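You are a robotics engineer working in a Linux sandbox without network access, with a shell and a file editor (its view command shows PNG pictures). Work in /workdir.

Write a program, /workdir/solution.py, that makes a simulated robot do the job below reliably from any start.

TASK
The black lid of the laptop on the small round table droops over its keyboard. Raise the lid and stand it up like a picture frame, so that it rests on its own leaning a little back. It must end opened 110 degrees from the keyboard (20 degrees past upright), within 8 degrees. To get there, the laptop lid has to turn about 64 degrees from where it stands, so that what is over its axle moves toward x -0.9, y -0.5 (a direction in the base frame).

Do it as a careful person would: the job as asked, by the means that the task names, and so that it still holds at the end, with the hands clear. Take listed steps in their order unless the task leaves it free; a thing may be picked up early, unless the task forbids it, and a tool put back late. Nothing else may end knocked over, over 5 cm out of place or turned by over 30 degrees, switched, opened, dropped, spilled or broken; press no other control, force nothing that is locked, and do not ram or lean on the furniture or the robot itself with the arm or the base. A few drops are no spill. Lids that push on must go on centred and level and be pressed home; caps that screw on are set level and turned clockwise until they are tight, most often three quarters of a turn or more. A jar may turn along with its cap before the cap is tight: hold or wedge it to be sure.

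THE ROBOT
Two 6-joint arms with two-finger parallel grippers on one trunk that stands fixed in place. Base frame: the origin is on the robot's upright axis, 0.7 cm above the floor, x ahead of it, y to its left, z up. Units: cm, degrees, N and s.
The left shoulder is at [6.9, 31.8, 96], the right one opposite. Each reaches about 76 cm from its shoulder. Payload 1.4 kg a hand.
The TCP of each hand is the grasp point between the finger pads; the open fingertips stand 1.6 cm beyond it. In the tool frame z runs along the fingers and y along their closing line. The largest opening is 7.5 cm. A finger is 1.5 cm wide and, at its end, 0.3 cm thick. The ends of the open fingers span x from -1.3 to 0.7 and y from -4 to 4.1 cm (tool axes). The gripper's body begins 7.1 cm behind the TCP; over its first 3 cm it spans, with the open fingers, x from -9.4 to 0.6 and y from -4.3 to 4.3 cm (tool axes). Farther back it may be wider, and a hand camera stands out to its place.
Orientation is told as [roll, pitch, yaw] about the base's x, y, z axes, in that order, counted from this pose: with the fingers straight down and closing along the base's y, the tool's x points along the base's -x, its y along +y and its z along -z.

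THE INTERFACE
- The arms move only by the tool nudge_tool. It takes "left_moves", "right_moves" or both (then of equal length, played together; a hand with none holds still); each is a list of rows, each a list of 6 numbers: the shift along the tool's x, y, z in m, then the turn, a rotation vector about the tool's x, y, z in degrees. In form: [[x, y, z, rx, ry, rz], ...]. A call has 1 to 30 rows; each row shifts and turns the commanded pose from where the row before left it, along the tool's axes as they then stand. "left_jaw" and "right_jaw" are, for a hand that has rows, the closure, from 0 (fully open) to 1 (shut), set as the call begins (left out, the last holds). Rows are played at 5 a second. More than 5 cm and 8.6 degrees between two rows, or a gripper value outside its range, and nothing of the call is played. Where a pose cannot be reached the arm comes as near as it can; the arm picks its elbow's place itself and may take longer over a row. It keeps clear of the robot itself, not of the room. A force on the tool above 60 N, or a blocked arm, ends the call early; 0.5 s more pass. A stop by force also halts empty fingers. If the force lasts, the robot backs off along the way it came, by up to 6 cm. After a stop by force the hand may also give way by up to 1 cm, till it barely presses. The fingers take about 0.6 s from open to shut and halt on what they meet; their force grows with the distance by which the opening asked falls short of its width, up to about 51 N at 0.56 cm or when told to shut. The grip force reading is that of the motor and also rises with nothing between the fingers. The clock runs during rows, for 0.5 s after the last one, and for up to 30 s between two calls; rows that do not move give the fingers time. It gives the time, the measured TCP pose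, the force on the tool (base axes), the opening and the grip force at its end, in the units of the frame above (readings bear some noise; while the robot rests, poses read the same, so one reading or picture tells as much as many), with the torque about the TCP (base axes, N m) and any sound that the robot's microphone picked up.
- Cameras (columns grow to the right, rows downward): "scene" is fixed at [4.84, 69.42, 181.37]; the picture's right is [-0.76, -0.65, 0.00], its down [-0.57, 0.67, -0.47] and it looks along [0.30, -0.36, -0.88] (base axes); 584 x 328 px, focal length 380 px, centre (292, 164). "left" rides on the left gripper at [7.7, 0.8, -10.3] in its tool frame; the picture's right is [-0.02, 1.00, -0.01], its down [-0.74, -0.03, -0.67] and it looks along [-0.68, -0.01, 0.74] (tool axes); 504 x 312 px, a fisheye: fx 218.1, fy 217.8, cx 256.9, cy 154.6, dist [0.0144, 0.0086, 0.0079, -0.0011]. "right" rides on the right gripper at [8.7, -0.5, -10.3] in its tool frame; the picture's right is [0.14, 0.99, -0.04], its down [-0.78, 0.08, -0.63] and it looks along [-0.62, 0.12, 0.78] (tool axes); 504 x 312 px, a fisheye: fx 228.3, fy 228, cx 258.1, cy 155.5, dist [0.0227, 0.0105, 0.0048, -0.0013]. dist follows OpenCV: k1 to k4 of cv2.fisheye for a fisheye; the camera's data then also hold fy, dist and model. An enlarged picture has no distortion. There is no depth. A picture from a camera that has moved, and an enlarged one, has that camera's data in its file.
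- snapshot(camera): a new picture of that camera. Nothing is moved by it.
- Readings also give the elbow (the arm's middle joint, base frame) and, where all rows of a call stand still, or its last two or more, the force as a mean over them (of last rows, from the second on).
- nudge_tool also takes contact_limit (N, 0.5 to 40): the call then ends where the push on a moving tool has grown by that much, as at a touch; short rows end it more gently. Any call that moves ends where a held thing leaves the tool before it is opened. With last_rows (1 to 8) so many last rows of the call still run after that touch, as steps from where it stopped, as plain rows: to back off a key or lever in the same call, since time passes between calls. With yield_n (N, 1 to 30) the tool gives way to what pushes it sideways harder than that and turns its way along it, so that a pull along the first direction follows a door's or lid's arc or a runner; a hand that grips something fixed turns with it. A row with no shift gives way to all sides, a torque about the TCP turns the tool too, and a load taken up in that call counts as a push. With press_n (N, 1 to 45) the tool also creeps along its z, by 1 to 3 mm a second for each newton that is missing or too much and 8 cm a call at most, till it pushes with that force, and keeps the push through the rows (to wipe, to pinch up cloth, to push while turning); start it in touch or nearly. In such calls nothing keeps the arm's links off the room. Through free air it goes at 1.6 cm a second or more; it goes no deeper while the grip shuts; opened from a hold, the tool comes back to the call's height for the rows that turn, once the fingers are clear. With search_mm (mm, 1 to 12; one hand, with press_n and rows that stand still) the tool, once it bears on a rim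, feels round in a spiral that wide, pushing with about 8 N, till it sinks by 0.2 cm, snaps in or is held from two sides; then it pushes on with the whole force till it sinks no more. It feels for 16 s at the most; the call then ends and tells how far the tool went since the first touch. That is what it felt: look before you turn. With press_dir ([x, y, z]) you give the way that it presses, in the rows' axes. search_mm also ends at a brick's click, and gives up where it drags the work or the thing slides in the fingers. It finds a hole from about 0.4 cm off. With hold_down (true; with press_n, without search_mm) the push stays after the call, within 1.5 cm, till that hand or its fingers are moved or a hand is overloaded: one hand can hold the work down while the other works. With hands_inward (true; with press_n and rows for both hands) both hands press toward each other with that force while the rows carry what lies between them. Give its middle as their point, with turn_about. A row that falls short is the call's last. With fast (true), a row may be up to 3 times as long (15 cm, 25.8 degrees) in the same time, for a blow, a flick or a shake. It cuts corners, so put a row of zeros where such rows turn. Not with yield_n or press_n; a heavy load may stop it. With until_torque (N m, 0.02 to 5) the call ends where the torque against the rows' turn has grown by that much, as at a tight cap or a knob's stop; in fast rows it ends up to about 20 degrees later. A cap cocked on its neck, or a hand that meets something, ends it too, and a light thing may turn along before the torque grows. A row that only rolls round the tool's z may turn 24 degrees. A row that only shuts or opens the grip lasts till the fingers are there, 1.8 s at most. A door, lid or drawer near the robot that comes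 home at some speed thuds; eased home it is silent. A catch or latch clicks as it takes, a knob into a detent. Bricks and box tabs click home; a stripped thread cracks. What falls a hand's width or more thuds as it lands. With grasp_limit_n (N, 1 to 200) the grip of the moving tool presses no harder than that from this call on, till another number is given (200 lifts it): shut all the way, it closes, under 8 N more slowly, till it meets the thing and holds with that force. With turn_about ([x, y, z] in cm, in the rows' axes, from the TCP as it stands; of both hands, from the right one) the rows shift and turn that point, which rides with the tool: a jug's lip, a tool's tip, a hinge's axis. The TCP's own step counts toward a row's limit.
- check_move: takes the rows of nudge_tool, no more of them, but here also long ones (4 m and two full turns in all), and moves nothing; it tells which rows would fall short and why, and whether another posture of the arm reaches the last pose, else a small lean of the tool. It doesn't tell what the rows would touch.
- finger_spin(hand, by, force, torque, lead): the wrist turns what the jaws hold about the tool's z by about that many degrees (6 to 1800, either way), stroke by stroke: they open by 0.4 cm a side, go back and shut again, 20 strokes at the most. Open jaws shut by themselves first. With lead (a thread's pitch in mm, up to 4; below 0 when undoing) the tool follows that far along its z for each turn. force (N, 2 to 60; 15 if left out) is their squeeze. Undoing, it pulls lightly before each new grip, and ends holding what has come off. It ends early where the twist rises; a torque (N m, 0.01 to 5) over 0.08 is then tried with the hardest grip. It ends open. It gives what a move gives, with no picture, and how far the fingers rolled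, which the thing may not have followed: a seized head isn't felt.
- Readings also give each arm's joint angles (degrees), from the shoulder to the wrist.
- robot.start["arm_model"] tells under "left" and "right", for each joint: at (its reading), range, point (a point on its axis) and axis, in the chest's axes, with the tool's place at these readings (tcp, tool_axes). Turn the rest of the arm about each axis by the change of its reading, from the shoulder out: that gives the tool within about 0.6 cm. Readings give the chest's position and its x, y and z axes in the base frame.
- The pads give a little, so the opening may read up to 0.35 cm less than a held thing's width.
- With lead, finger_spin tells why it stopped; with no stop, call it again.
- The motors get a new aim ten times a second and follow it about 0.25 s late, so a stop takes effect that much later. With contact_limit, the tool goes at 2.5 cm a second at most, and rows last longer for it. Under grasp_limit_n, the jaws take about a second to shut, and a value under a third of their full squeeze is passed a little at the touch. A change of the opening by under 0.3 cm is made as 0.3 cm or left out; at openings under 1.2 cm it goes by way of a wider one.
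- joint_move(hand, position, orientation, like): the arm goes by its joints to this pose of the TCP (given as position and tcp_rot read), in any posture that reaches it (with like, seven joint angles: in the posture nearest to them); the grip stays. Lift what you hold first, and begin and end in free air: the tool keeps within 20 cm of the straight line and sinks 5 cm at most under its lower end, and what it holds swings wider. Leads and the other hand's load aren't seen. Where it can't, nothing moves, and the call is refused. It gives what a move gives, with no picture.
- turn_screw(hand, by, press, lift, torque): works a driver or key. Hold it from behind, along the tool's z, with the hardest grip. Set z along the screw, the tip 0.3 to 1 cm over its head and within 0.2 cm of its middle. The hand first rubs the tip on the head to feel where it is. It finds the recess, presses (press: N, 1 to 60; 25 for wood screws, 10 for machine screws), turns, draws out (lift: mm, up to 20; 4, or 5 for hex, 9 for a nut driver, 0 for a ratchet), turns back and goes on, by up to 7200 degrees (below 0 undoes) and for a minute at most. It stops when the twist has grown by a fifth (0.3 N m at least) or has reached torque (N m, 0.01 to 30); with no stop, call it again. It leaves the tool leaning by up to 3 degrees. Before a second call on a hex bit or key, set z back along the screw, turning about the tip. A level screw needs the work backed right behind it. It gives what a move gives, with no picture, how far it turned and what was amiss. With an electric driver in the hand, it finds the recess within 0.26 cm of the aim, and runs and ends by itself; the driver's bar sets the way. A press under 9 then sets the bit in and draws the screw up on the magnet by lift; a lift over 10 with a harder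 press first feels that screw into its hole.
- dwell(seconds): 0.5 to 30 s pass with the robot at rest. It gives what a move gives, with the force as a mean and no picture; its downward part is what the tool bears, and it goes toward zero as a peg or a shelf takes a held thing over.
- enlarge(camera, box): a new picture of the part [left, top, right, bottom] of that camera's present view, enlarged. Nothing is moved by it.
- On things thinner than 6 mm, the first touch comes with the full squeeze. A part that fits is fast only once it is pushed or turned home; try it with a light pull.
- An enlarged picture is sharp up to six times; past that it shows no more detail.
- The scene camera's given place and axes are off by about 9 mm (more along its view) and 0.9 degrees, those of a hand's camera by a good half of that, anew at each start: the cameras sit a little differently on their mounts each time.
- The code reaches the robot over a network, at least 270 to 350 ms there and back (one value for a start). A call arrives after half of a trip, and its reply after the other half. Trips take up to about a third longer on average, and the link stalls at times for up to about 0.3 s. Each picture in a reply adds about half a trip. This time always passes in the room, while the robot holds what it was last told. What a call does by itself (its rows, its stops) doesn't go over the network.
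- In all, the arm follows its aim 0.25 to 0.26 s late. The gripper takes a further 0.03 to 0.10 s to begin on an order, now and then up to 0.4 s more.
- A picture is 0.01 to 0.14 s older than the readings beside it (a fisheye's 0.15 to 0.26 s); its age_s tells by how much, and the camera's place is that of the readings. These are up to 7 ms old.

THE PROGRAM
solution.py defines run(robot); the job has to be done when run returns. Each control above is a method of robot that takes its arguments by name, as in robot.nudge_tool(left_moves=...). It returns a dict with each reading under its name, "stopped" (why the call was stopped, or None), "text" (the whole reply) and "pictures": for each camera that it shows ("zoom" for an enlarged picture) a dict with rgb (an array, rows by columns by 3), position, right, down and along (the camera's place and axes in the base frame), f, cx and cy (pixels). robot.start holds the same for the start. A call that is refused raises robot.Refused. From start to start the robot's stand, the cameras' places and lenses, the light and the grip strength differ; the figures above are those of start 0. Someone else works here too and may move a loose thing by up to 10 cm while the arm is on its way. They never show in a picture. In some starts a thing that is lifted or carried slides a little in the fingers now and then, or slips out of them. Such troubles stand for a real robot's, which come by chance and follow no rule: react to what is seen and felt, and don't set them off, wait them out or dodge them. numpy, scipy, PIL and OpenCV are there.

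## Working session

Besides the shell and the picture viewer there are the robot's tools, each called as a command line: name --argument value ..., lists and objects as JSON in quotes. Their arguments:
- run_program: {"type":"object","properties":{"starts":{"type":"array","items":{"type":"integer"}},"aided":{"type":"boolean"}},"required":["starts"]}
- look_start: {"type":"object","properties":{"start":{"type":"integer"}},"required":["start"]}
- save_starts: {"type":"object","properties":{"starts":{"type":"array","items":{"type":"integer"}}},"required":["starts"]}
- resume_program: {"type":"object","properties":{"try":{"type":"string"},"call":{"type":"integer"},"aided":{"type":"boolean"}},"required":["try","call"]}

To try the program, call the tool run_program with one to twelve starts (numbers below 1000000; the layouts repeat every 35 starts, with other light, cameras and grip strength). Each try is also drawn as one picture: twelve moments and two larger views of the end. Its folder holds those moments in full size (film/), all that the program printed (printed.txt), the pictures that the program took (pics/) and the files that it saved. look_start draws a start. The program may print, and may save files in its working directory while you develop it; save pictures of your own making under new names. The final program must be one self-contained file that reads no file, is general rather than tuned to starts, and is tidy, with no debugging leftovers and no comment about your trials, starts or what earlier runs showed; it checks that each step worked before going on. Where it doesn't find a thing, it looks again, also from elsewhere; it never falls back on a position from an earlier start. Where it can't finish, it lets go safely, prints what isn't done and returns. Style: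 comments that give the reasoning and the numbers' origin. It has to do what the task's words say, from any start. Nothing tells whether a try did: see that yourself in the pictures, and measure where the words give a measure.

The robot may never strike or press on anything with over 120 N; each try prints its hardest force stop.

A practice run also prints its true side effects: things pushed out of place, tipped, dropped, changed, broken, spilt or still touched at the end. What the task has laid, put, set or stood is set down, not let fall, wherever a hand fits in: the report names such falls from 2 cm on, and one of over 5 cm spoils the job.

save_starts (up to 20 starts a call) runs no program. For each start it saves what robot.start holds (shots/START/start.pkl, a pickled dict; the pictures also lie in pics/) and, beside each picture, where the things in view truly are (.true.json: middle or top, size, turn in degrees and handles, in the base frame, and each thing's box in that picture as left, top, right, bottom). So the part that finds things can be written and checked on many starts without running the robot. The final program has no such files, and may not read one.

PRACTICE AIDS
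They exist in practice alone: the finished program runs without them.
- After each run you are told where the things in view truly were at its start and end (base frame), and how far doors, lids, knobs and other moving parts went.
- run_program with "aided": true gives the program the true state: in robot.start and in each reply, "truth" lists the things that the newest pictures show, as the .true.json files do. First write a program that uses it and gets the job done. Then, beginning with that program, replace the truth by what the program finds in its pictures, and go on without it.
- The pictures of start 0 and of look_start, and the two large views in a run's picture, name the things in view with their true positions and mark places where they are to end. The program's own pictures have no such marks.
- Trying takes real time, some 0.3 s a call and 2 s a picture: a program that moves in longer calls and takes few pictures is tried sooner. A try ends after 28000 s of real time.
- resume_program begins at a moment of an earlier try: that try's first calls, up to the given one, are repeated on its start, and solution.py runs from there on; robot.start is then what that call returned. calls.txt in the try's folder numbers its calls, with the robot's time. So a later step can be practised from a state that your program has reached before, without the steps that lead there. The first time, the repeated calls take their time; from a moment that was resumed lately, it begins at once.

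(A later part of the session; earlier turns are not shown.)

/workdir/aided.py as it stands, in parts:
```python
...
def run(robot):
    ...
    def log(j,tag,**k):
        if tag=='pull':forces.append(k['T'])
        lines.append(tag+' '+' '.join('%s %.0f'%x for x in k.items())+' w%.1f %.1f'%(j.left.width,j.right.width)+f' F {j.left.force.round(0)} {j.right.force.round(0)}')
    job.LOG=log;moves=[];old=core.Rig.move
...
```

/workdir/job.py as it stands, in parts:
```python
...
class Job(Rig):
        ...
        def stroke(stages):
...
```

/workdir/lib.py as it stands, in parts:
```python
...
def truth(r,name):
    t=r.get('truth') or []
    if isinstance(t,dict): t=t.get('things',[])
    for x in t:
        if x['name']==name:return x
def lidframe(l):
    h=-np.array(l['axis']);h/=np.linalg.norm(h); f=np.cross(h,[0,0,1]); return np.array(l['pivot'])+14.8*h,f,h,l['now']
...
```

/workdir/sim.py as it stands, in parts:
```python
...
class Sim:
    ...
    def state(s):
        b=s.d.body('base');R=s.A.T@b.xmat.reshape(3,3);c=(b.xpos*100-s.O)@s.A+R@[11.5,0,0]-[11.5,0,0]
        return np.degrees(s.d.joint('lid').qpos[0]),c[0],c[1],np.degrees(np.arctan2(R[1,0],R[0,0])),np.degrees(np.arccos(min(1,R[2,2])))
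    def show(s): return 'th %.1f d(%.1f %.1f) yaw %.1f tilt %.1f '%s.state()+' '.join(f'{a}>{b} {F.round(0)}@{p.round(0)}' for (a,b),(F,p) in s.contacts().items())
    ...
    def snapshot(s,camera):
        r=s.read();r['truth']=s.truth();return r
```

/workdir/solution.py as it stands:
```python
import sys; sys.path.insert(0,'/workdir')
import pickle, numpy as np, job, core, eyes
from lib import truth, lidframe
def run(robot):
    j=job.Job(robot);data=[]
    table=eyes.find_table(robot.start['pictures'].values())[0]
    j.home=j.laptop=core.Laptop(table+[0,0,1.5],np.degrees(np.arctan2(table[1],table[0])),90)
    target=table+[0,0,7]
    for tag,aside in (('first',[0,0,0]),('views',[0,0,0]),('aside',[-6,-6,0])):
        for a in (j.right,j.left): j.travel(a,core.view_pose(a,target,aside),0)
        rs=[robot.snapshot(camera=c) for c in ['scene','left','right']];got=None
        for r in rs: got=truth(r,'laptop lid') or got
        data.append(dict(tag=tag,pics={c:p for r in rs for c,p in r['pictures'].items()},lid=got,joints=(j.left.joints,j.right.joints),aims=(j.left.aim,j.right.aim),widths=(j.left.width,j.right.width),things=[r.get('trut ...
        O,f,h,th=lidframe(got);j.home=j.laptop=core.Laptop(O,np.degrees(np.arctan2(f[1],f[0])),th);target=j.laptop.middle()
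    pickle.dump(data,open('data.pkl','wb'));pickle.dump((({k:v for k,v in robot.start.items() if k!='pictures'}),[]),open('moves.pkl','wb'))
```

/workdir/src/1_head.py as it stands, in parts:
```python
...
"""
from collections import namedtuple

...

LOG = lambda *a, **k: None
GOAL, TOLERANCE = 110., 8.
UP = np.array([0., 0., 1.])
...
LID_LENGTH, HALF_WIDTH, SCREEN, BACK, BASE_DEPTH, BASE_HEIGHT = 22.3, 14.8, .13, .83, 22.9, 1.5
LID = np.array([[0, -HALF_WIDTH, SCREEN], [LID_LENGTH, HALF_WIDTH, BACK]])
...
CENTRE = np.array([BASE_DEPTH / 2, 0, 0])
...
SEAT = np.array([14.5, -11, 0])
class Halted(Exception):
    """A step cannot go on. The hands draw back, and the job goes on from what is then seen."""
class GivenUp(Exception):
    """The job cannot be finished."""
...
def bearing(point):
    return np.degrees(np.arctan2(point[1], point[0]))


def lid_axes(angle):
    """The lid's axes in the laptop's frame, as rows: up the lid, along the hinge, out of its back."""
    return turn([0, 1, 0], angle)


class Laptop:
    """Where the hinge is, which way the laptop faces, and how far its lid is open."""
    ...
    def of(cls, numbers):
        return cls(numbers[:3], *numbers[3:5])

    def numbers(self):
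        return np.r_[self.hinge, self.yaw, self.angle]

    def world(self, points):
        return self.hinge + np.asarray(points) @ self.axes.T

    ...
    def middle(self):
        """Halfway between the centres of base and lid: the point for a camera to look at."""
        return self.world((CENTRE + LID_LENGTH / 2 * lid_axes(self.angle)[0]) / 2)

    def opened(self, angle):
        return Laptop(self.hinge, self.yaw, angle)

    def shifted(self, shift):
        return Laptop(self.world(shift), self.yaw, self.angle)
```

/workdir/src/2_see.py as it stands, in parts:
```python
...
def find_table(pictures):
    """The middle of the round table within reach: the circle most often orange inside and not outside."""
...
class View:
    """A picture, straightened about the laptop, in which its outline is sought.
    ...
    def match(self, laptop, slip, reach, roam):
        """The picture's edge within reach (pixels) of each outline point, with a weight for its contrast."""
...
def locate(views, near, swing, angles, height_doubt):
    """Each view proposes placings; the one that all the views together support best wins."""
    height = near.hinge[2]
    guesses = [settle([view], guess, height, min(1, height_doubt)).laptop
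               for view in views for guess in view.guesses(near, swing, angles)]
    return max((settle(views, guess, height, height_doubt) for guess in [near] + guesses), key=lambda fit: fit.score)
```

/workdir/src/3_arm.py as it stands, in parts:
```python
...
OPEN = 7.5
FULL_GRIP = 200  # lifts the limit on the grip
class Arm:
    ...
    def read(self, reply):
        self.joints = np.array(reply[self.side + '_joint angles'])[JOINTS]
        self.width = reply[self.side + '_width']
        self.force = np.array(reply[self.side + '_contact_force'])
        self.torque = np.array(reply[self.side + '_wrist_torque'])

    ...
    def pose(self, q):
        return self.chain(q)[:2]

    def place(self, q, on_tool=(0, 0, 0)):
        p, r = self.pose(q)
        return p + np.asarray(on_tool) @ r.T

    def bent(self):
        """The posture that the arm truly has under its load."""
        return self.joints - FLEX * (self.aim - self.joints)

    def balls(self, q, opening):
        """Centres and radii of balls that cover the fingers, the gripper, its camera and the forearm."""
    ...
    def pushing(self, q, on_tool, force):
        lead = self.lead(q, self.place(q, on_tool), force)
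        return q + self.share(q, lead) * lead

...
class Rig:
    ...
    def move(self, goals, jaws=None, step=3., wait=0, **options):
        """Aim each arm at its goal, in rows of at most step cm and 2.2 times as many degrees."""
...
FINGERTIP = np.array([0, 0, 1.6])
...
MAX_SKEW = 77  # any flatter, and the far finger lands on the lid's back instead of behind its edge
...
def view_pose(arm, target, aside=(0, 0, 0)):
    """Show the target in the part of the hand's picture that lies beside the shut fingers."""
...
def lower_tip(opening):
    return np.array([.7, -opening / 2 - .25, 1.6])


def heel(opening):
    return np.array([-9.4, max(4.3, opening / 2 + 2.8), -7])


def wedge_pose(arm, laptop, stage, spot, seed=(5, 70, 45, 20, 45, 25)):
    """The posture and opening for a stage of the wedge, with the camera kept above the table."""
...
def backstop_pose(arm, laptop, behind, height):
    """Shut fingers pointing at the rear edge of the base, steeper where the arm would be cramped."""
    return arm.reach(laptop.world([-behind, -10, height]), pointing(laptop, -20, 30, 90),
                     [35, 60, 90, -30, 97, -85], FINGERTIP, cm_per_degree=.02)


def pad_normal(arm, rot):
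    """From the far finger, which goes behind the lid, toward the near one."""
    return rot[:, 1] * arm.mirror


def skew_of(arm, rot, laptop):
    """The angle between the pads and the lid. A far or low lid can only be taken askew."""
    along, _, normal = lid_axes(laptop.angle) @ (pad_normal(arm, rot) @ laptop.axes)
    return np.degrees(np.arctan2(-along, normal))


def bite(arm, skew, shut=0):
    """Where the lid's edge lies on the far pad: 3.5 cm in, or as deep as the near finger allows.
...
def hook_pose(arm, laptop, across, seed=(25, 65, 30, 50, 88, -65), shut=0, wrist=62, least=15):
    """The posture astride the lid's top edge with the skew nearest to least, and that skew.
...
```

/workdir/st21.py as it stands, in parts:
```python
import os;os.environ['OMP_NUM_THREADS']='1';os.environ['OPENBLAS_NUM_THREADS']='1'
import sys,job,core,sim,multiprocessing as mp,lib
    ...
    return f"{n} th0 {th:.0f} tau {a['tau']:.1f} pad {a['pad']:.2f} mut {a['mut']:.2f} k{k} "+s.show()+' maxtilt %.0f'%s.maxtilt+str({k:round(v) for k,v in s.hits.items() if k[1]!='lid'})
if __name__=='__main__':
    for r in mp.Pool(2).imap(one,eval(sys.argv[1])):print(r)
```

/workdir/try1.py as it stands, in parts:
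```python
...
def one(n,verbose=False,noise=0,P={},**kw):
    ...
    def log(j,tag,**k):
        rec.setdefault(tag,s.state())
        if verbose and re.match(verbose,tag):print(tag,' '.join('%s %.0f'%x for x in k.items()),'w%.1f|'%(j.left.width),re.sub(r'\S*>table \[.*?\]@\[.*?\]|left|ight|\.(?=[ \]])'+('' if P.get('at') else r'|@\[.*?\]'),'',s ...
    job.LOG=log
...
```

```bash
cd /workdir && cat > src/4_job.py <<'EOF'
# ---------------------------------------------------------------------------------- getting about

TRUNK = np.array([[-12, -36, 0], [12, 36, 102]])
# The other things stand left of the laptop's own place: tall ones beside it, low ones nearer by.
CLUTTER = np.array([[[2, 16, 0], [40, 60, 34]], [[-16, 16, 0], [40, 60, 9]]])
ASIDES = ([0, 0, 0], [-6, -6, 0], [6, -8, -5], [0, 8, 3])  # other viewpoints, for a look that fails
WELL_SEEN = 1.5 * CHANCE


def box_distance(points, box):
    beyond = np.maximum(box[0] - points, points - box[1])
    return np.linalg.norm(np.maximum(beyond, 0), axis=1) + np.minimum(beyond.max(axis=1), 0)


def apart(a, b):
    return np.linalg.norm(a.world(CENTRE) - b.world(CENTRE))


class Watcher(Rig):
    """Keeps track of the laptop, and takes the hands past it."""

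    def __init__(self, robot):
        super().__init__(robot)
        table = find_table(robot.start['pictures'].values())
        # Until it has been seen, a laptop with an upright lid in mid-table stands in for it.
        self.laptop = self.home = Laptop(table + BASE_HEIGHT * UP, bearing(table), 90)
        self.slips = {}
        self.seat = None  # where the right fingertip rests, while that hand is inside the laptop

    def other(self, arm):
        return self.left if arm is self.right else self.right

    def travel(self, arm, goal, opening=0):
        """Go straight if that is clear of everything by 3 cm, else by way of one or two sampled postures."""
        other = self.other(arm)
        others, sizes = other.balls(other.joints, other.width)

        def room(q):
            centres, radii = arm.balls(q, max(opening, arm.width))
            local = self.laptop.local(centres)
            return np.min([box_distance(local @ lid_axes(self.laptop.angle).T, LID), local[:, 2],
                           box_distance(centres, TRUNK), *(box_distance(self.home.local(centres), box) for box in CLUTTER),
                           (np.linalg.norm(centres[:, None] - others, axis=2) - sizes).min(axis=1)] - radii)

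        def clear(a, b):
            return all(room(q) > need for q in np.linspace(a, b, 2 + int(np.abs(b - a).max() / 4)))

        start = arm.aim
        need = min(3, room(start) - .3, room(goal) - .3)
        spread = np.random.default_rng(0).normal(size=(600, 6)) * np.linspace(0, 1, 600)[:, None] ** .5
        outward, inward = [start], [goal]
        for q in np.clip((start + goal) / 2 + spread * [30, 40, 50, 50, 40, 40], arm.low, arm.high):
            pairs = []
            if clear(q, start):
                outward.append(q)
                pairs += [(q, b) for b in inward]
            if clear(q, goal):
                inward.append(q)
                pairs += [(a, q) for a in outward]
            way = next((pair for pair in pairs if clear(*pair)), None)
            if way:
                for stop in (*way, goal):
                    if stop is not arm.aim:
                        self.move({arm: stop}, {arm: opening})
                return
        raise Halted(f'the {arm.side} hand finds no clear way')

    def sight(self, arms, anew=False):
        """The laptop as the scene camera and these hands now show it, or None if they do not.

        Its height and the cameras' slips are found anew only at first, when both hands are free.
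        """
        views = {}
        for name, arm in [('scene', None)] + [(arm.side, arm) for arm in arms]:
            picture = self.robot.snapshot(camera=name)['pictures'][name]
            pivot, doubt = (arm.place(arm.joints), HAND_DOUBT) if arm else (np.array(picture['position']), SCENE_DOUBT)
            known = (np.zeros(7), doubt) if anew else (self.slips[name], doubt / 4)
            views[name] = View(picture, self.laptop.middle(), pivot, *known)
        search = (44, np.arange(36, 90, 6), 3) if anew else (20, np.arange(self.home.angle - 6, 130, 6), .01)
        fit = locate(list(views.values()), self.laptop, *search)
        LOG(self, 'sight', views=views, fit=fit)
        if max(fit.shares[1:]) < WELL_SEEN:
            return None
        if anew:
            self.slips = dict(zip(views, fit.slips))
        return fit.laptop

    def observe(self, anew=False):
        """Draw the free hands back and look; if that fails, look from elsewhere."""
        arms = [self.right, self.left] if self.seat is None else [self.left]
        for aside in ASIDES:
            for arm in arms:
                self.travel(arm, view_pose(arm, self.laptop.middle(), aside))
            seen = self.sight(arms, anew)
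            if seen:
                self.laptop, self.home = seen, seen if anew else self.home
                return
        raise GivenUp('the laptop cannot be made out')

    def approach(self, arm, goal, opening=0):
        """Travel, and let the other hand see whether someone has moved the laptop meanwhile."""
        before = self.laptop

        def moved(seen):  # the bounds are about three times the scatter of a look
            return not seen or apart(seen, before) > 1.7 or abs(seen.yaw - before.yaw) > 4

        self.travel(arm, goal, opening)
        if self.seat is None and moved(self.sight([self.other(arm)])):
            self.observe()
            if moved(self.laptop):
                self.home = Laptop.of(self.home.numbers() + self.laptop.numbers() - before.numbers())
                raise Halted('the laptop has been moved')
            self.laptop = before
            self.travel(arm, goal, opening)


# -------------------------------------------------------------------------------------------- steps

# From the seat: the right hand comes in from the side, over the laptop's plug and under its lid.
WAY_IN = ([-4, -14, 11], [-2, -10, 4.5], [-.5, -4, 3], [0, 0, 1.7])
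WAY_OUT = ([0, -3, 3], [-2, -15, 10])
PULL_ACROSS, PULL_WRIST = -8, 56  # pulling nearly in line with the seat does not twist the laptop round


class Hands(Watcher):
    """What the hands do to the laptop. Each step lets go of it again, also when it is halted."""

    def tip(self, laptop):
        return laptop.local(self.right.place(self.right.bent(), lower_tip(self.right.width)))

    def seated(self, stage=0, lift=0):
        return wedge_pose(self.right, self.laptop, stage, (SEAT if self.seat is None else self.seat) + lift * UP)[0]

    def pressing(self, force, stage=0, opening=0):
        return self.right.pushing(self.seated(stage), lower_tip(opening), self.laptop.axes @ force)

    def enter(self):
        """Set the right fingertip on the palm rest, and feel how high that is."""
        right = self.right
        outside, *way = (right.shifted(self.seated(), self.laptop.axes @ offset) for offset in WAY_IN)
        self.approach(right, outside)
        self.seat = SEAT
        try:
            for q in way:
                self.move({right: q}, step=1.7)
            self.move({right: self.pressing([0, 0, -10])}, step=1.5, wait=1)
            tip = self.tip(self.laptop)
            LOG(self, 'seated', f=tip[0] * 10, h=tip[1] * 10, z=tip[2] * 10)
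            if np.abs(tip - SEAT).max() > 3:
                raise Halted('the fingertip has not found the palm rest')
        except Halted:
            self.leave()
            raise
        self.seat = np.r_[SEAT[:2], tip[2]]

    def relieve(self):
        """Take the load off the fingertip before lifting it, or it would drag the laptop along."""
        self.move({self.right: self.pressing([0, 0, -2])}, step=2)
        self.move({self.right: self.seated(lift=1.5)})

    def leave(self):
        for offset in WAY_OUT:
            self.move({self.right: self.right.shifted(self.seated(), self.laptop.axes @ offset)}, step=2)
        self.seat = None

    def wedge(self):
        """Prise the lid up with the right hand's heel; tells whether the hand got through its stroke.

        The push on the sloping screen would shove the laptop toward the robot, so the left fingers
        back its rear edge.
        """
        left, right, laptop = self.left, self.right, self.laptop
        backstop = backstop_pose(left, laptop, 0, -1.4)
        # The stroke begins at the stage where the heel is still just clear of the screen.
        stages = list(np.arange(6, np.interp(laptop.angle, [46, 54, 62], [1.6, 2.8, 3.6]), -.2))
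        self.travel(left, backstop_pose(left, laptop, 4, 4))
        try:
            for height in (0, -2.5):  # down to the table, so as not to slide over the thin base
                self.move({left: backstop_pose(left, laptop, 2.5, height)}, step=1.5)
            self.move({right: self.seated(min(stages[-1] - .1, 3), .7), left: backstop}, step=2)
            q, heave, trim, waited = self.seated(stages[-1]), 0., np.zeros(3), 0
            while waited < 12:
                q, opening = wedge_pose(right, laptop, stages[-1], self.seat, q)
                tip, top = right.place(q, [lower_tip(opening), heel(opening)])
                angle = bearing(laptop.local(top)[::2])
                normal = laptop.axes @ lid_axes(angle)[2]
                trim[2] = -12 - .7 * heave  # the tip bears down harder than the heel lifts
                lead = right.lead(q, tip, laptop.axes @ trim) + right.lead(q, top, heave * normal)
                share = right.share(q, lead)
                heave *= share
                backing = laptop.axes @ [max(2, .85 * heave - 4), 0, -4]  # the shove, less the table's friction
                self.move({right: q + share * lead, left: left.pushing(backstop, FINGERTIP, backing)},
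                          {right: opening}, step=1.5, wait=1, grasp_limit_n=FULL_GRIP)
                lag = (top - right.place(right.bent(), heel(opening))) @ normal
                strayed = self.tip(laptop) - self.seat
                self.laptop = laptop.opened(max(angle, laptop.angle))
                LOG(self, 'wedge', s=stages[-1] * 100, heave=heave, sh=share * 100, lag=lag * 10, f=strayed[0] * 10, h=strayed[1] * 10, z=strayed[2] * 10)
                # The arm gives about 1 cm to 3 N, so this gain takes up a lag in one go.
                heave = max(0, heave + np.clip(3 * lag, -4, 3))
                trim = np.clip(trim - .5 * (strayed - [1.3 * lag, 0, 0]), -6, 6)
                waited += 1 if share == 1 else 4
                if strayed[2] > 1.2 or heave > 27 or len(stages) == 1 and lag < .5:
                    break
                if lag < .8 and len(stages) > 1:
                    stages.pop()
                    waited = 0
        finally:
            self.move({right: self.pressing([0, 0, -4], max(2, stages[-1] - 1.5), 6),
                       left: backstop_pose(left, laptop, 2.5, 0)}, step=2)
            self.move({right: self.seated(2, 1.5), left: backstop_pose(left, laptop, 5, 4)}, {right: 0}, step=2)
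            self.move({right: self.seated(lift=1.5)}, step=2)
        return stages[-1] > 5.5

    @contextmanager
    def astride(self, arm, across, **shape):
        """Put the open fingers over the lid's top edge, and take them off it afterward."""
        q, skew = hook_pose(arm, self.laptop, across, **shape)
        rot = arm.pose(q)[1]
        gap, ahead = -pad_normal(arm, rot), rot[:, 2]  # the far finger passes 2 cm clear of the edge
        self.approach(arm, arm.shifted(q, 2 * gap - 8 * ahead + 2 * UP), OPEN)
        try:
            self.move({arm: arm.shifted(q, 2 * gap - 3 * ahead)}, step=2)
            self.move({arm: arm.shifted(q, 2 * gap + .5 * ahead)}, step=1.5)
            if skew > 55:  # the bite is shallow then: settle till the near finger rests on the lid
                self.move({arm: arm.shifted(q, .7 * gap + 1.2 * ahead - 1.5 * UP)}, step=1.5)
            yield q, skew
        finally:
            q = arm.bent()
            rot = arm.pose(q)[1]
            gap, ahead = -pad_normal(arm, rot) * np.interp(arm.width, [4, 7], [0, 2]), rot[:, 2]
            self.move({arm: q}, step=2, grasp_limit_n=8)  # unload first, so that the hand does not spring
            self.move({arm: arm.shifted(q, gap - ahead)}, {arm: OPEN}, step=2, wait=2, grasp_limit_n=FULL_GRIP)
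            self.move({arm: arm.shifted(q, gap - 8 * ahead + 2 * UP)}, step=2)
            LOG(self, 'off')

    def drag(self, arm, way, across):
        """Slide the laptop nearer by its lid's top edge, bearing down on it as much as keeps it flat.

        The right fingertip does the bearing down if it is on its seat, and rides along.
        """
        laptop, held = self.laptop, self.seat is not None
        with self.astride(arm, across) as (q, skew):
            pad, first, trail = bite(arm, skew), None, []
            pull, weight, aimed, done, stuck = 2., 0., 0., 0., 0
            for _ in range(30):
                self.laptop = laptop.shifted([-aimed, -P['side'] * aimed, 0])  # a little away from the other things
                q, skew = hook_pose(arm, self.laptop, across, q)
                q = arm.shifted(q, arm.pose(q)[1] @ (bite(arm, skew) - pad + [0, 0, 1]))
                goals = {arm: arm.pushing(q, pad, laptop.axes @ [-pull, 0, -3 - .3 * pull - weight * (not held)])}
                if held:  # this press puts the middle of the friction, with the laptop's 13 N, in line with the pull
                    goals[self.right] = self.pressing([-2 * (aimed > 0), 0, min(-4, 13 * across / (across - SEAT[1])) - weight])
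                self.move(goals, step=1.2, wait=int(first is None))
                here = laptop.local(arm.place(arm.bent(), pad))
                first = here if first is None else first
                stuck = stuck + 1 if pull == 12 and first[0] - here[0] < done + .15 else 0
                done, rise = first[0] - here[0], here[2] - first[2]
                trail = trail + [goals] if rise > .5 else [goals]
                LOG(self, 'drag', d=done * 10, s=skew, H=pull, D=weight, rise=rise * 10)
                if abs(rise) > 2.5 or done > way - .5 or stuck > 4:
                    break
                # A rising edge means that the laptop is rearing up on its hinge instead of sliding.
                weight = np.clip(weight + np.clip(6 * (rise - .4), -.5, 4), 0, 22)
                pull = np.clip(pull + np.clip(2 * (aimed - done - .3), -2, 2), 2, 12)
                aimed = min(aimed + 1.2 * (rise < .8 or weight == 22), done + 3)
            if rise > 1.2:  # set it down gently, the way it came up
                for goals in trail[-2::-1]:
                    self.move(goals, step=1.2)
        if held:
            self.relieve()

    def pull(self, sparing):
        """Draw the lid back to the goal while the right hand holds the base; tells whether it got there.

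        The torque is raised or eased so that the lid turns about 3 degrees a move. When sparing, it
        stops where a skewed hold would be apt to slip, since a better one is to be had.
        """
        left, laptop = self.left, self.laptop

        def felt():
            edge = laptop.local(left.place(left.bent(), [-.3, left.width / 2, bite(left, skew)[2]]))[::2]
            return bearing(edge), np.linalg.norm(edge)

        with self.astride(left, PULL_ACROSS, wrist=PULL_WRIST) as (q, skew):
            rot = left.pose(q)[1]
            self.move({self.right: self.pressing([2, 0, -26])}, step=1.5)
            self.move({left: left.pushing(q, [0, 0, 0], 4 * pad_normal(left, rot) + 3 * rot[:, 2])}, step=1.5, wait=1)
            touched, first = felt()
            LOG(self, 'straddled', skew=skew, est=touched, r=first * 10)
            # Near the goal the felt angle's error stays as it is, so the seen angle can take it out.
            angle = touched if laptop.angle > 90 else laptop.angle
            goal, radius, torque, shut, stuck = GOAL + angle - laptop.angle, first, 0, 0, 0
            for _ in range(60):
                wanted = min(4, goal + 1 - angle)
                ahead = wanted * np.interp(skew, [40, 65], [1, .25])
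                if shut or torque > 2 and skew < 52 and angle < 85:
                    shut = min(1, shut + .25)
                q, skew = hook_pose(left, laptop.opened(angle + ahead), PULL_ACROSS, q, shut, PULL_WRIST)
                aim, share, shove, grip = hauling(left, q, laptop.opened(angle + ahead), ahead, torque, shut, radius - first)
                # 30 N on the seat answer over 4 N m; its friction takes a part of the left hand's shove.
                self.move({left: aim, self.right: self.pressing([np.clip(.45 * shove + 2, 0, 7.5), 0, -30])},
                          {left: 0 if shut == 1 else 2 * bite(left, skew, shut)[1]}, step=1.5, wait=1, grasp_limit_n=grip)
                before, (angle, radius) = angle, felt()
                self.laptop = laptop.opened(angle)
                lifted = (self.tip(laptop) - self.seat)[2]
                LOG(self, 'pull', j4=left.aim[3], s=skew, T=torque * 10, sh=share * 100, est=angle, r=radius * 10, z=10 * lifted)
                change = np.clip(.16 * (.8 * wanted - angle + before), -.55, .15 if 0 < shut < 1 else .55)
                torque = np.clip(share * torque + change, 0, 6.5)
                stuck = stuck + 1 if angle - before < .5 and (share < 1 or torque == 6.5) else 0
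                if (goal - angle < 1 or stuck >= 3 or lifted > 1.5 or abs(radius - LID_LENGTH) > 3.5
                        or sparing and torque > np.interp(skew, [45, 52, 70], [7, 3.3, 2.2])):
                    break
        self.relieve()
        return goal - angle < 8

    def guide(self, end):
        """Pinch the middle of the lid's top edge, and lead the laptop to this place and angle."""
        left, laptop, shape = self.left, self.laptop, dict(wrist=70, least=0)
        with self.astride(left, 0, **shape) as (q, _):
            q = hook_pose(left, laptop, 0, q, 1, **shape)[0]
            self.move({left: q}, {left: 3}, step=1.5)
            self.move({left: q}, {left: 0}, wait=5, grasp_limit_n=35)
            LOG(self, 'pinched')
            if left.width < .2:
                raise Halted('the fingers have missed the lid')
            offset, lead = left.bent() - q, np.zeros(6)
            way = end.numbers() - laptop.numbers()
            count = 1 + int(np.linalg.norm(way / [2, 2, 2, 5, 5]))
            for share in np.minimum(np.arange(1, count + 3) / count, 1):  # two more moves take up the lag
                self.laptop = Laptop.of(laptop.numbers() + share * way)
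                q = hook_pose(left, self.laptop, 0, q, 1, **shape)[0]
                self.move({left: q + left.share(q, lead) * lead}, step=.8)
                lead = np.clip(lead + .6 * (q + offset - left.bent()), -10, 10)
                LOG(self, 'guide', **{f'l{i}': v for i, v in enumerate(lead)})


# ---------------------------------------------------------------------------------------------- job

REACH = 73  # from the right shoulder to the seat, with the elbow still bent enough to press
ROOM = 11.5  # how far the laptop is drawn in for a better hold: the table behind it is free that far
GOOD_SKEW = 36  # from here on a pinch holds the stiffest hinge; each cm nearer gains about 2.5 degrees


class Job(Hands):
    """Chooses each step from what the last look showed and from what the hands have found out."""

    def __init__(self, robot):
        super().__init__(robot)
        self.stiff = self.loose = False  # the hinge
        self.sticky = False  # the table
        self.wedged = self.guided = False
        self.drags = 0

    def skew(self, arm, across, **shape):
        return hook_pose(arm, self.laptop, across, **shape)[1]

    def draw_nearer(self, arm, way, across):
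        before = self.laptop
        self.drag(arm, way, across)
        self.observe()
        self.loose = self.seat is None and self.laptop.angle > before.angle + 8
        self.sticky |= apart(self.laptop, before) < .4 * way

    def fetch(self, beyond):
        """The right hand cannot reach the seat, so the left draws the laptop in alone, turning it to that hand."""
        twist = self.home.yaw - 8 - self.laptop.yaw
        across = (4 if twist > 0 else -6) if self.sticky else np.clip(P['neutral'] + twist / 3, -3, 4)
        self.draw_nearer(self.left, min(8, 1.2 * beyond + 2), across)

    def improve_hold(self, way):
        """Draw the laptop nearer. Taking it to one side of its middle steers it, and walks it over a sticky table."""
        twist = self.home.yaw - self.laptop.yaw
        steer = np.clip(twist / 3, -2, 2)
        self.drags += 1
        for across, most in ((2 * steer - 4, 62), (-2, 68), (0, 72), (2, MAX_SKEW - 1)):
            if self.skew(self.left, across) < most:
                if self.seat is None:
                    self.enter()
                return self.draw_nearer(self.left, min(way, 7 - across), across)
        if self.seat is not None:
            self.leave()
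        choices = [4, 2] * (twist > 4) if self.sticky else [steer, -3]
        across = next((across for across in choices if self.skew(self.right, across) < MAX_SKEW), -6)
        self.draw_nearer(self.right, min(way, 7 + across / 2), across)

    def raise_lid(self):
        laptop = self.laptop
        beyond = np.linalg.norm(laptop.world(SEAT) - self.right.points[1]) - REACH
        if beyond > 0 and self.seat is None:
            return self.fetch(beyond)
        skew = self.skew(self.left, PULL_ACROSS, wrist=PULL_WRIST)
        drawn = CENTRE[0] - self.home.local(laptop.world(CENTRE))[0]
        way = min(ROOM - drawn, (skew - GOOD_SKEW) / 2.5)
        may_drag = way > 2.5 and self.drags < 4 + 2 * self.sticky
        may_wedge = not self.wedged and skew > (54 if self.stiff else 48) and laptop.angle < 64
        if may_drag and not may_wedge and (self.stiff or skew > 72):
            self.improve_hold(way)
            # Nearer by, the right arm is stronger, so the wedge is worth one more go at the end of the way.
            self.wedged = apart(self.laptop, self.home) < ROOM - 2.5
            return
        if skew > MAX_SKEW + 1 and not may_wedge:
            raise GivenUp('the left hand cannot get behind the lid')
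        if self.seat is None:
            self.enter()
        self.wedged |= may_wedge
        self.stiff |= not (self.wedge() if may_wedge else self.pull(sparing=may_drag))
        self.observe()

    def step(self):
        """Do the next thing and look at what came of it; tells whether there was anything to do."""
        laptop, home = self.laptop, self.home
        # A look is good to about 1.5 degrees. While the lid is still to hand, less is put up with.
        short = GOAL - laptop.angle > (TOLERANCE - 1.5 if self.guided else 4.5)
        LOG(self, 'step')
        if short and not self.loose:
            self.raise_lid()
        elif self.seat is not None:
            self.leave()
            self.observe()
        elif short or laptop.angle > GOAL + TOLERANCE - 1.5 or apart(laptop, home) > 3 or abs(laptop.yaw - home.yaw) > 20:
            # It is set down a little short of its place and away from its neighbours, so as not to nudge them.
            self.guided = True
            self.guide(home.shifted([-1, -.5, 0]).opened(GOAL))
            self.observe()
        else:
            return False
        return True

    def work(self):
        for _ in range(2):  # the first look only aims the second
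            self.observe(anew=True)
        unsure = False
        for _ in range(20):
            try:
                if unsure:
                    self.observe()
                unsure = False
                if not self.step():
                    return
            except Halted as why:
                print(f'A step was halted: {why}')
                unsure = True
        raise GivenUp('the steps have run out')

    def withdraw(self):
        if self.seat is not None:
            self.leave()
        for arm in (self.left, self.right):
            self.travel(arm, view_pose(arm, self.laptop.middle()))


def run(robot):
    job = Job(robot)
    try:
        job.work()
        print(f'Done: the lid stands at {job.laptop.angle:.0f} degrees.')
    except (GivenUp, Halted, robot.Refused) as why:
        print(f'Not done: {why}. The lid was last at {job.laptop.angle:.0f} degrees, '
              f'and the laptop {apart(job.laptop, job.home):.0f} cm from its place.')
        with suppress(Halted, robot.Refused):
            job.withdraw()
EOF
cat >> src/3_arm.py <<'EOF'


def hauling(arm, q, laptop, ahead, torque, shut, slid):
    """How a hand astride the lid puts a torque on it: aim, share of the torque given, shove and grip.

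    A skewed pad would slide off the edge, so the hand also pushes down along the lid, enough to keep
    its force within a friction cone of 17 degrees, or a wider one where the arm is too weak for that.
    Shut fingers add a couple between the far pad and the near tip, which spares the soft wrist.
    """
    along, hinge, normal = lid_axes(laptop.angle)
    skew = skew_of(arm, arm.pose(q)[1], laptop)
    pad = bite(arm, skew, shut)
    span = np.hypot(2 * pad[1], FINGERTIP[2] - pad[2]) / 100
    couple = np.clip(np.interp(skew, [35, 55, 68], [.55, .45, 0]) * (torque - 1.5) / span, 3, 40) * (shut == 1)
    force = (torque - couple * span) * 100 / LID_LENGTH
    for cone in range(17, 36, 3):
        inward = 2 + max((force + couple + 3) * np.tan(np.radians(skew + ahead - cone)), .7 * force) + np.clip(6 * slid, 0, 6)
        if shut < 1:
            inward = min(inward, (force + 3) * np.tan(np.radians(min(80, skew + 10))))
        push = force * normal - inward * along
        lead = arm.lead(q, arm.place(q, pad), laptop.axes @ push, -couple * span * laptop.axes @ hinge)
        share = arm.share(q, lead)
        if share == 1:
            break
    grip = ((force + 2 * couple) * np.cos(np.radians(skew)) + inward * np.sin(np.radians(skew))) / 2
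    return q + share * lead, share, -push[0], float(max(8, grip)) if shut == 1 else FULL_GRIP
EOF
sed -i 's/^from collections import namedtuple/from collections import namedtuple\nfrom contextlib import contextmanager, suppress/' src/1_head.py
sed -i 's/^LOG = lambda \*a, \*\*k: None/LOG = lambda *a, **k: None\nP = dict(side=.15, neutral=2.5)  # LOG(/' src/1_head.py
cat > build.py <<'EOF'
import glob,sys
src='\n\n'.join(open(f).read() for f in sorted(glob.glob('/workdir/src/*.py')))
open('/workdir/dev.py','w').write(src)
open('/workdir/final.py','w').write(''.join(l for l in src.splitlines(True) if 'LOG(' not in l and not l.startswith('LOG =')))
EOF
cat > try2.py <<'EOF'
import os;os.environ['OMP_NUM_THREADS']='1';os.environ['OPENBLAS_NUM_THREADS']='1'
import re,sys,io,contextlib,build,dev,multiprocessing as mp
from sim import *
def one(n,verbose=False,noise=0,P={},**kw):
    dev.P.update(P);kw.setdefault('err',0)
    s=Sim(n,**kw);rng=np.random.default_rng(n+77*kw.get('seed',0));e=rng.normal(size=5)*noise;rec=[];out=sys.stdout
    dev.find_table=lambda p:np.r_[(s.O+s.A@[1,6,0])[:2],74]
    def sight(j,arms,anew=False):
        b=s.d.body('base');R=b.xmat.reshape(3,3);x=e+rng.normal(size=5)*noise*[.5,.5,0,.7,.7]
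        return dev.Laptop(np.r_[b.xpos[:2]*100,s.O[2]]+x[:3]*[.5,.5,.4],np.degrees(np.arctan2(R[1,0],R[0,0]))+.6*x[3],s.state()[0]+.6*x[4])
    dev.Watcher.sight=sight
    def log(j,tag,**k):
        if verbose and re.match(verbose,tag):print(tag,' '.join('%s %.0f'%x for x in k.items()),'w%.1f|'%(j.left.width),re.sub(r'\S*>table \[.*?\]@\[.*?\]|left|ight|\.(?=[ \]])'+('' if P.get('at') else r'|@\[.*?\]'),'',s.show()).replace('  ',' ').replace('  ',' ').replace('[ ','['),file=out)
    dev.LOG=log
    for nm in('wedge','drag','pull','guide'):
        def wrap(j,*a,f=getattr(dev.Hands,nm),nm=nm,**k):
            t=nm[0].upper() if nm!='drag' else ('D' if j.seat is not None else a[0].side[0].upper())+'%+.0f'%a[2]
            try: return f(j,*a,**k)
            finally: rec.append(t+' %.0f(%.0f %.0f)%.0f'%s.state()[:4])
        setattr(dev.Hands,nm,wrap)
    buf=io.StringIO()
    with contextlib.redirect_stdout(buf): dev.run(s)
    msg=';'.join(dict.fromkeys(l.replace('A step was halted: ','').split('. The')[0] for l in buf.getvalue().splitlines() if not l.startswith('Done')))
    bad={k:round(v) for k,v in s.hits.items() if k[1] not in('lid','base','table') or not k[0][-2:] in('f0','f1','te','or')}
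    th,x,y,yaw,tilt=s.state();ok=abs(th-110)<8 and np.hypot(x,y)<5 and abs(yaw)<30 and tilt<2
    return f"{'ok' if ok else 'FAIL'} {n},{kw.get('seed',0)} "+' '.join('%s%.2g'%(k[0],kw[k]) for k in('tau','pad','mut') if k in kw)+' |'+'|'.join(rec)+f'| tilt {s.maxtilt:.0f} {bad or ""} {msg}'.replace("'","")
def w(a):
    try: return str(a.get('P',''))+one(**a)
    except Exception as e:
        import traceback;return f'{a} EXC {traceback.format_exc()[-600:]}'
def R(n,seed,lo=.6,hi=4.8,**k):
    g=np.random.default_rng(n*100+seed);return dict(dict(n=n,seed=seed,err=1,noise=1,tau=g.uniform(lo,hi),pad=g.uniform(.4,.9),mut=g.uniform(.26,.6)),**k)
if __name__=='__main__':
    A=eval(sys.argv[1])
    if isinstance(A,dict): print(one(verbose=sys.argv[2],**A))
    else:
        with mp.Pool(2,maxtasksperchild=1) as p:
            for r in p.imap(w,A):
                print(r,flush=True)
                if "EXC" in r: break
EOF
time python try2.py "[R(n,1) for n in (3,8,11,12,33,0,7,9)]"; grep -h "^near\|^views" runs/0[23]*/log.txt | grep -v "d(-\?0\.[0-9] -\?0\.[0-9])" | head
```

```text
ok 3,1 t2.3 p0.5 m0.38 |W 67(-0 0)-0|P 68(0 0)1|D-2 69(-11 -0)-0|P 114(-10 -0)1|G 110(-1 -1)-1| tilt 1  
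ok 8,1 t0.94 p0.55 m0.34 |W 68(0 0)1|D+2 59(-1 0)2|R-0 59(-8 -1)-1|D+0 50(-11 -0)-0|W 67(-11 -0)0|P 109(-11 -0)1|G 113(-0 -0)-0| tilt 0  
{'n': 11, 'seed': 1, 'err': 1, 'noise': 1, 'tau': 4.330267930614905, 'pad': 0.43548238537915485, 'mut': 0.537085753236397} EXC               ~~~~~~~^^^
  File "/workdir/dev.py", line 1009, in run
    job.work()
    ~~~~~~~~^^
  File "/workdir/dev.py", line 992, in work
    if not self.step():
           ~~~~~~~~~^^
  File "/workdir/dev.py", line 970, in step
    self.raise_lid()
    ~~~~~~~~~~~~~~^^
  File "/workdir/dev.py", line 951, in raise_lid
    self.improve_hold(way)
    ~~~~~~~~~~~~~~~~~^^^^^
  File "/workdir/dev.py", line 936, in improve_hold
    choices = [4, 2] * (twist > 4) if self.sticky else [steer, -3]
              ~~~~~~~^~~~~~~~~~~~~
TypeError: can't multiply sequence by non-int of type 'numpy.bool'

near th 58.5 d(-2.2 16.3) yaw -13.6
near th 61.9 d(0.8 12.7) yaw 0.6
near th 62.4 d(-8.3 14.2) yaw -1.2
near th 60.3 d(1.1 13.3) yaw -1.8
near th 59.6 d(-12.3 25.2) yaw 1.7
near th 58.5 d(-12.6 -1.0) yaw 5.8
near th 62.1 d(-12.6 -1.3) yaw 3.4
near th 61.2 d(-10.5 -2.0) yaw 7.5
near th 39.7 d(3.2 -1.0) yaw 1.7
near th 36.1 d(6.9 1.1) yaw -7.1
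real	0m10.808s
user	0m20.421s
sys	0m0.148s
```

```bash
cd /workdir && wc -l src/*; for f in runs/0*/log.txt; do grep -m1 "^near\|^hook" $f | grep -v "d(-\?0\.[0-9] -\?0\.[0-9])" | sed "s|^|$f |"; done; grep -l "^near" runs/0*/log.txt | wc -l; grep -il "someone\|moved" runs/*/printed.txt | head
```

```text
   97 src/1_head.py
  190 src/2_see.py
  262 src/3_arm.py
  460 src/4_job.py
 1009 total
38
```

```bash
cd /workdir && python - <<'EOF'
import re
p='src/4_job.py';s=open(p).read()
s=s.replace("choices = [4, 2] * (twist > 4) if self.sticky else [steer, -3]","choices = (steer, -3) if not self.sticky else (4, 2) if twist > 4 else ()")
open(p,'w').write(s)
EOF
time python try2.py "[R(n,1) for n in range(35)]"
```

```text
ok 0,1 t2.7 p0.88 m0.31 |L-0 46(-8 -0)0|L+0 46(-16 -1)-0|P 108(-16 -1)0|G 108(-1 1)1| tilt 1  
ok 1,1 t4.6 p0.58 m0.53 |D+0 64(-7 1)8|P 64(-7 1)8|D-8 66(-9 0)6|P 111(-9 0)6|G 111(-1 -0)-0| tilt 6 {(leftcam, lid): 9} 
ok 2,1 t4.8 p0.67 m0.43 |W 62(-0 -0)-0|P 62(1 -0)2|D-5 63(-10 -1)-0|P 111(-10 -1)-0|G 111(0 -1)-1| tilt 1  
ok 3,1 t2.3 p0.5 m0.38 |W 67(-0 0)-0|P 68(0 0)1|D-2 69(-11 -0)-0|P 114(-10 -0)1|G 110(-1 -1)-1| tilt 1  
ok 4,1 t3.5 p0.59 m0.28 |W 68(-0 -0)-1|P 107(-1 -0)-2| tilt 5  
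ok 5,1 t4.8 p0.72 m0.4 |W 56(-0 -0)-0|D-2 56(-9 -0)-2|D-3 56(-11 -1)-4|P 109(-12 -0)-3|G 109(-1 -2)-3| tilt 3  
ok 6,1 t4.1 p0.4 m0.49 |P 66(0 0)0|D-4 66(-9 -0)-1|D-4 66(-12 -0)0|P 111(-12 -0)1|G 111(-0 0)-0| tilt 1  
FAIL 7,1 t4.5 p0.88 m0.53 |L-0 47(-12 -1)-3|L+1 47(-18 -1)-6|P 50(-18 -1)-6|P 54(-18 -1)-5|P 56(-18 -1)-5|P 58(-18 -1)-4|P 61(-17 -1)-4|P 63(-17 -1)-3|P 65(-17 -1)-3|P 68(-17 -1)-3|P 73(-17 -1)-3|P 87(-17 -1)-3|P 104(-17 -1)-2|P 106(-17 -1)-2|G 106(-6 0)-2|G 106(-6 -0)-3|G 106(-6 -0)-4|G 106(-5 -1)-5|G 105(-5 -1)-6| tilt 9 {(rightcam, lid): 11} Not done: the steps have run out
ok 8,1 t0.94 p0.55 m0.34 |W 68(0 0)1|D+2 59(-1 0)2|R-0 59(-8 -1)-1|D+0 50(-11 -0)-0|W 67(-11 -0)0|P 109(-11 -0)1|G 113(-0 -0)-0| tilt 0  
ok 9,1 t3.6 p0.87 m0.38 |L-0 64(-8 -0)-1|L+0 65(-16 -1)-1|L+0 65(-19 -1)-1|P 111(-19 -1)-0|G 111(-2 -1)1| tilt 1 {(rightcam, lid): 10} 
ok 10,1 t3.2 p0.41 m0.32 |W 61(-0 0)-0|D+0 61(-8 -0)3|D-5 61(-12 -0)4|P 112(-12 -0)4|G 112(-0 -0)2| tilt 1  
FAIL 11,1 t4.3 p0.44 m0.54 |W 46(-1 -1)-3|R+1 44(-1 -1)-3|R-6 44(-6 -2)-14|R+4 43(-5 1)-11|R+4 42(-3 2)-4|R+4 40(3 3)14|R-6 40(3 3)14| tilt 13 {(rightcam, lid): 94, (lid, small parts box): 42, (base, water bottle): 58, (lid, water bottle): 44, (rightlink2, table): 134, (rightcam, table): 1} stopped (right hand): the arm was blocked;Not done: the left hand cannot get behind the lid
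ok 12,1 t2.5 p0.5 m0.35 |W 62(-0 -0)-0|D+2 62(-5 0)1|P 62(-4 0)2|D-2 62(-12 -0)1|P 110(-12 -0)2|G 110(-1 -1)-1| tilt 1  
ok 13,1 t0.73 p0.83 m0.32 |W 67(0 0)0|P 118(0 0)1|G 111(0 0)-0| tilt 0  
ok 14,1 t3.8 p0.55 m0.33 |W 58(-0 -0)-0|D+0 58(-8 -0)3|D-5 58(-11 -1)2|P 110(-12 -0)4|G 110(-1 -0)-0| tilt 1  
ok 15,1 t1.3 p0.89 m0.39 |W 74(-0 -0)-1|P 113(-0 0)0| tilt 0  
ok 16,1 t1.6 p0.77 m0.51 |W 61(0 0)0|D+2 60(-5 1)7|P 106(-5 1)8|G 106(-3 -0)-0|G 106(-3 -0)-0|G 106(-3 -0)-0|G 107(-3 -0)-0| tilt 2 {(rightcam, lid): 2} 
ok 17,1 t2.3 p0.55 m0.49 |W 69(-0 -0)-0|P 110(-0 -0)-0| tilt 0  
ok 18,1 t3.3 p0.43 m0.31 |W 57(-1 0)-2|D+2 57(-7 0)1|D-2 57(-11 -0)1|W 57(-12 -0)0|P 113(-12 -0)1|G 113(-0 -1)-0| tilt 1  
ok 19,1 t3.6 p0.65 m0.58 |L-0 47(-0 -0)-0|L-6 47(-8 -2)-20|L+4 47(-14 0)-20|W 59(-14 -0)-21|P 110(-14 -0)-21|G 109(-2 0)0| tilt 2  
ok 20,1 t2.4 p0.5 m0.42 |W 70(-0 -0)-0|P 114(-0 0)-0| tilt 0  
ok 21,1 t1.1 p0.63 m0.59 |W 74(-0 0)-0|P 111(-0 0)-0| tilt 0 {(rightcam, table): 14} 
ok 22,1 t3.7 p0.47 m0.5 |W 62(-0 0)-0|D+2 63(-4 1)5|D-2 63(-7 1)7|D-8 65(-7 1)7|D-8 66(-7 1)7|D-8 68(-7 1)7|D-8 69(-8 1)7|P 112(-7 1)7|G 112(-0 1)2| tilt 5 {(base, water bottle): 38} 
ok 23,1 t3.7 p0.82 m0.41 |W 57(-0 -0)-1|D-2 57(-10 -1)-0|P 115(-10 -1)0|G 115(0 -1)0| tilt 1  
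ok 24,1 t3.2 p0.43 m0.31 |W 65(-0 -0)-1|P 67(-0 -0)-1|D-4 67(-7 -1)-2|D-3 67(-10 -1)-5|P 112(-10 -1)-5|G 112(-1 -0)-1| tilt 1  
ok 25,1 t2.6 p0.52 m0.39 |W 61(-0 -0)-0|D+2 61(-4 0)2|D+0 61(-11 0)3|W 69(-11 0)3|P 111(-11 0)3|G 111(-0 -1)-2| tilt 1  
ok 26,1 t1.5 p0.63 m0.45 |W 70(-0 -0)-0|P 112(-0 0)-0| tilt 0  
ok 27,1 t2.8 p0.9 m0.28 |W 63(-0 0)1|D+0 63(-5 -0)1|P 63(-4 -0)3|D-2 63(-11 -1)3|P 114(-10 -1)4|G 114(1 -0)1| tilt 2  
ok 28,1 t3.2 p0.84 m0.36 |W 66(-0 -0)-1|P 67(-0 -0)0|D-2 67(-9 -0)3|P 112(-9 -0)3|G 112(-0 -1)1| tilt 1  
ok 29,1 t2.9 p0.56 m0.53 |W 67(-0 -0)-1|P 67(-0 -0)-0|D-4 73(-4 -0)-0|D-4 74(-4 -0)-1|D-3 74(-4 -0)-1|D-3 74(-4 -0)-1|D-3 75(-4 -0)-1|D-4 75(-4 -0)-1|P 113(-4 -0)-1|G 111(-2 -0)0| tilt 11  
ok 30,1 t4.5 p0.81 m0.53 |W 65(-0 -0)-0|P 66(0 0)0|D-5 67(-4 -1)-4|D-2 68(-10 -1)-2|P 110(-10 -1)-1|G 110(-1 -1)-0| tilt 5  
ok 31,1 t3.3 p0.53 m0.36 |W 65(0 -0)0|D+2 65(-4 0)3|P 66(-3 0)6|D+0 66(-9 -0)7|P 109(-9 -0)7|G 109(-2 -0)-1| tilt 0  
ok 32,1 t0.75 p0.55 m0.48 |W 70(-0 0)-0|P 110(-0 0)-0| tilt 0  
ok 33,1 t2.5 p0.66 m0.4 |W 67(-0 2)1|P 67(-0 3)3|D-2 72(-3 1)-6|D-0 86(-5 -1)-10|P 110(-5 -1)-12|G 110(-1 -2)-2| tilt 9 {(lid, small parts box): 21} 
ok 34,1 t4.7 p0.54 m0.53 |W 54(-0 -0)-1|R+0 55(-7 -1)-2|D-2 55(-12 -1)-3|W 56(-12 -1)-3|P 110(-12 -1)-3|G 109(-2 -1)-1| tilt 5  
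real	2m7.991s
user	4m8.427s
sys	0m0.442s
```

```bash
cd /workdir && cat > wrap.py <<'EOF'
import sys; sys.path.insert(0,'/workdir')
import pickle, time, numpy as np, dev
from lib import truth, lidframe
def run(robot):
    data=[];lines=[];short=[];forces=[];moves=[];snaps=[];first={};errs=[];shares=[]
    class Spy:
        def __getattr__(s,n): return getattr(robot,n)
        def nudge_tool(s,**kw):
            r=robot.nudge_tool(**kw);moves[-1]['calls'].append((kw,{k:v for k,v in r.items() if k not in('pictures','truth')}));return r
        def snapshot(s,**kw):
            r=robot.snapshot(**kw);snaps.append(r);return r
    def log(j,tag,**k):
        if tag=='sight':
            fit=k['fit'];got=None
            for r in snaps: got=truth(r,'laptop lid') or got
            T=None
            if got:
                O,f,h,th=lidframe(got);T=dev.Laptop(O,np.degrees(np.arctan2(f[1],f[0])),th)
            data.append(dict(pics={c:p for r in snaps for c,p in r['pictures'].items()},true=T and T.numbers(),near=j.laptop.numbers(),home=j.home.numbers(),fit=fit.laptop.numbers(),slips=fit.slips,shares=fit.shares,views={c:(v.pivot,v.slip,v.doubt) for c,v in k['views'].items()},things=[r.get('truth') for r in snaps]))
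            snaps.clear();L=T or fit.laptop;first.setdefault('L',L);d=first['L'].local(L.world(dev.CENTRE))-dev.CENTRE
            s=f'{L.angle:.0f}({d[0]:.0f} {d[1]:.0f}){L.yaw-first["L"].yaw:.0f}'.replace('-0','0')
            e=np.r_[L.local(fit.laptop.hinge),(fit.laptop.numbers()-L.numbers())[3:]]
            if len(data)>1: errs.append(e)
            shares.append(max(fit.shares[1:]))
            lines.append(f'sight {s} err {e.round(1)} shares {np.round(fit.shares,2)}')
            if not short or not short[-1].endswith(s+'|'): short.append(s+'|')
            return
        if tag=='pull':forces.append(k['T'])
        lines.append(tag+' '+' '.join('%s %.0f'%x for x in k.items())+' w%.1f %.1f'%(j.left.width,j.right.width)+f' F {j.left.force.round(0)} {j.right.force.round(0)}')
    dev.LOG=log;old=dev.Rig.move
    def move(self,goals,*a,**k):
        moves.append(dict(before={x.side:(x.aim.copy(),x.joints.copy()) for x in(self.left,self.right)},goals={x.side:q for x,q in goals.items()},calls=[],line=len(lines)));return old(self,goals,*a,**k)
    dev.Rig.move=move
    for nm in('wedge','drag','pull','guide'):
        def wrap(j,*a,f=getattr(dev.Hands,nm),nm=nm,**k):
            short.append((nm[0].upper() if nm!='drag' else ('D' if j.seat is not None else a[0].side[0].upper())+'%+.0f'%a[2])+' ');return f(j,*a,**k)
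        setattr(dev.Hands,nm,wrap)
    t=time.process_time()
    try: dev.run(Spy())
    finally:
        pickle.dump((({k:v for k,v in robot.start.items() if k!='pictures'}),moves),open('moves.pkl','wb'));pickle.dump(data,open('data.pkl','wb'))
        open('log.txt','w').write('\n'.join(lines)+'\n')
        print('T%.0f'%np.median(forces or [0]),''.join(short),'err',' '.join('%.1f'%x for x in np.abs(errs).max(axis=0)),'sh %.2f'%min(shares),'cpu %.0f'%(time.process_time()-t))
EOF
cp wrap.py solution.py; python build.py
```

```text
(no output)
```

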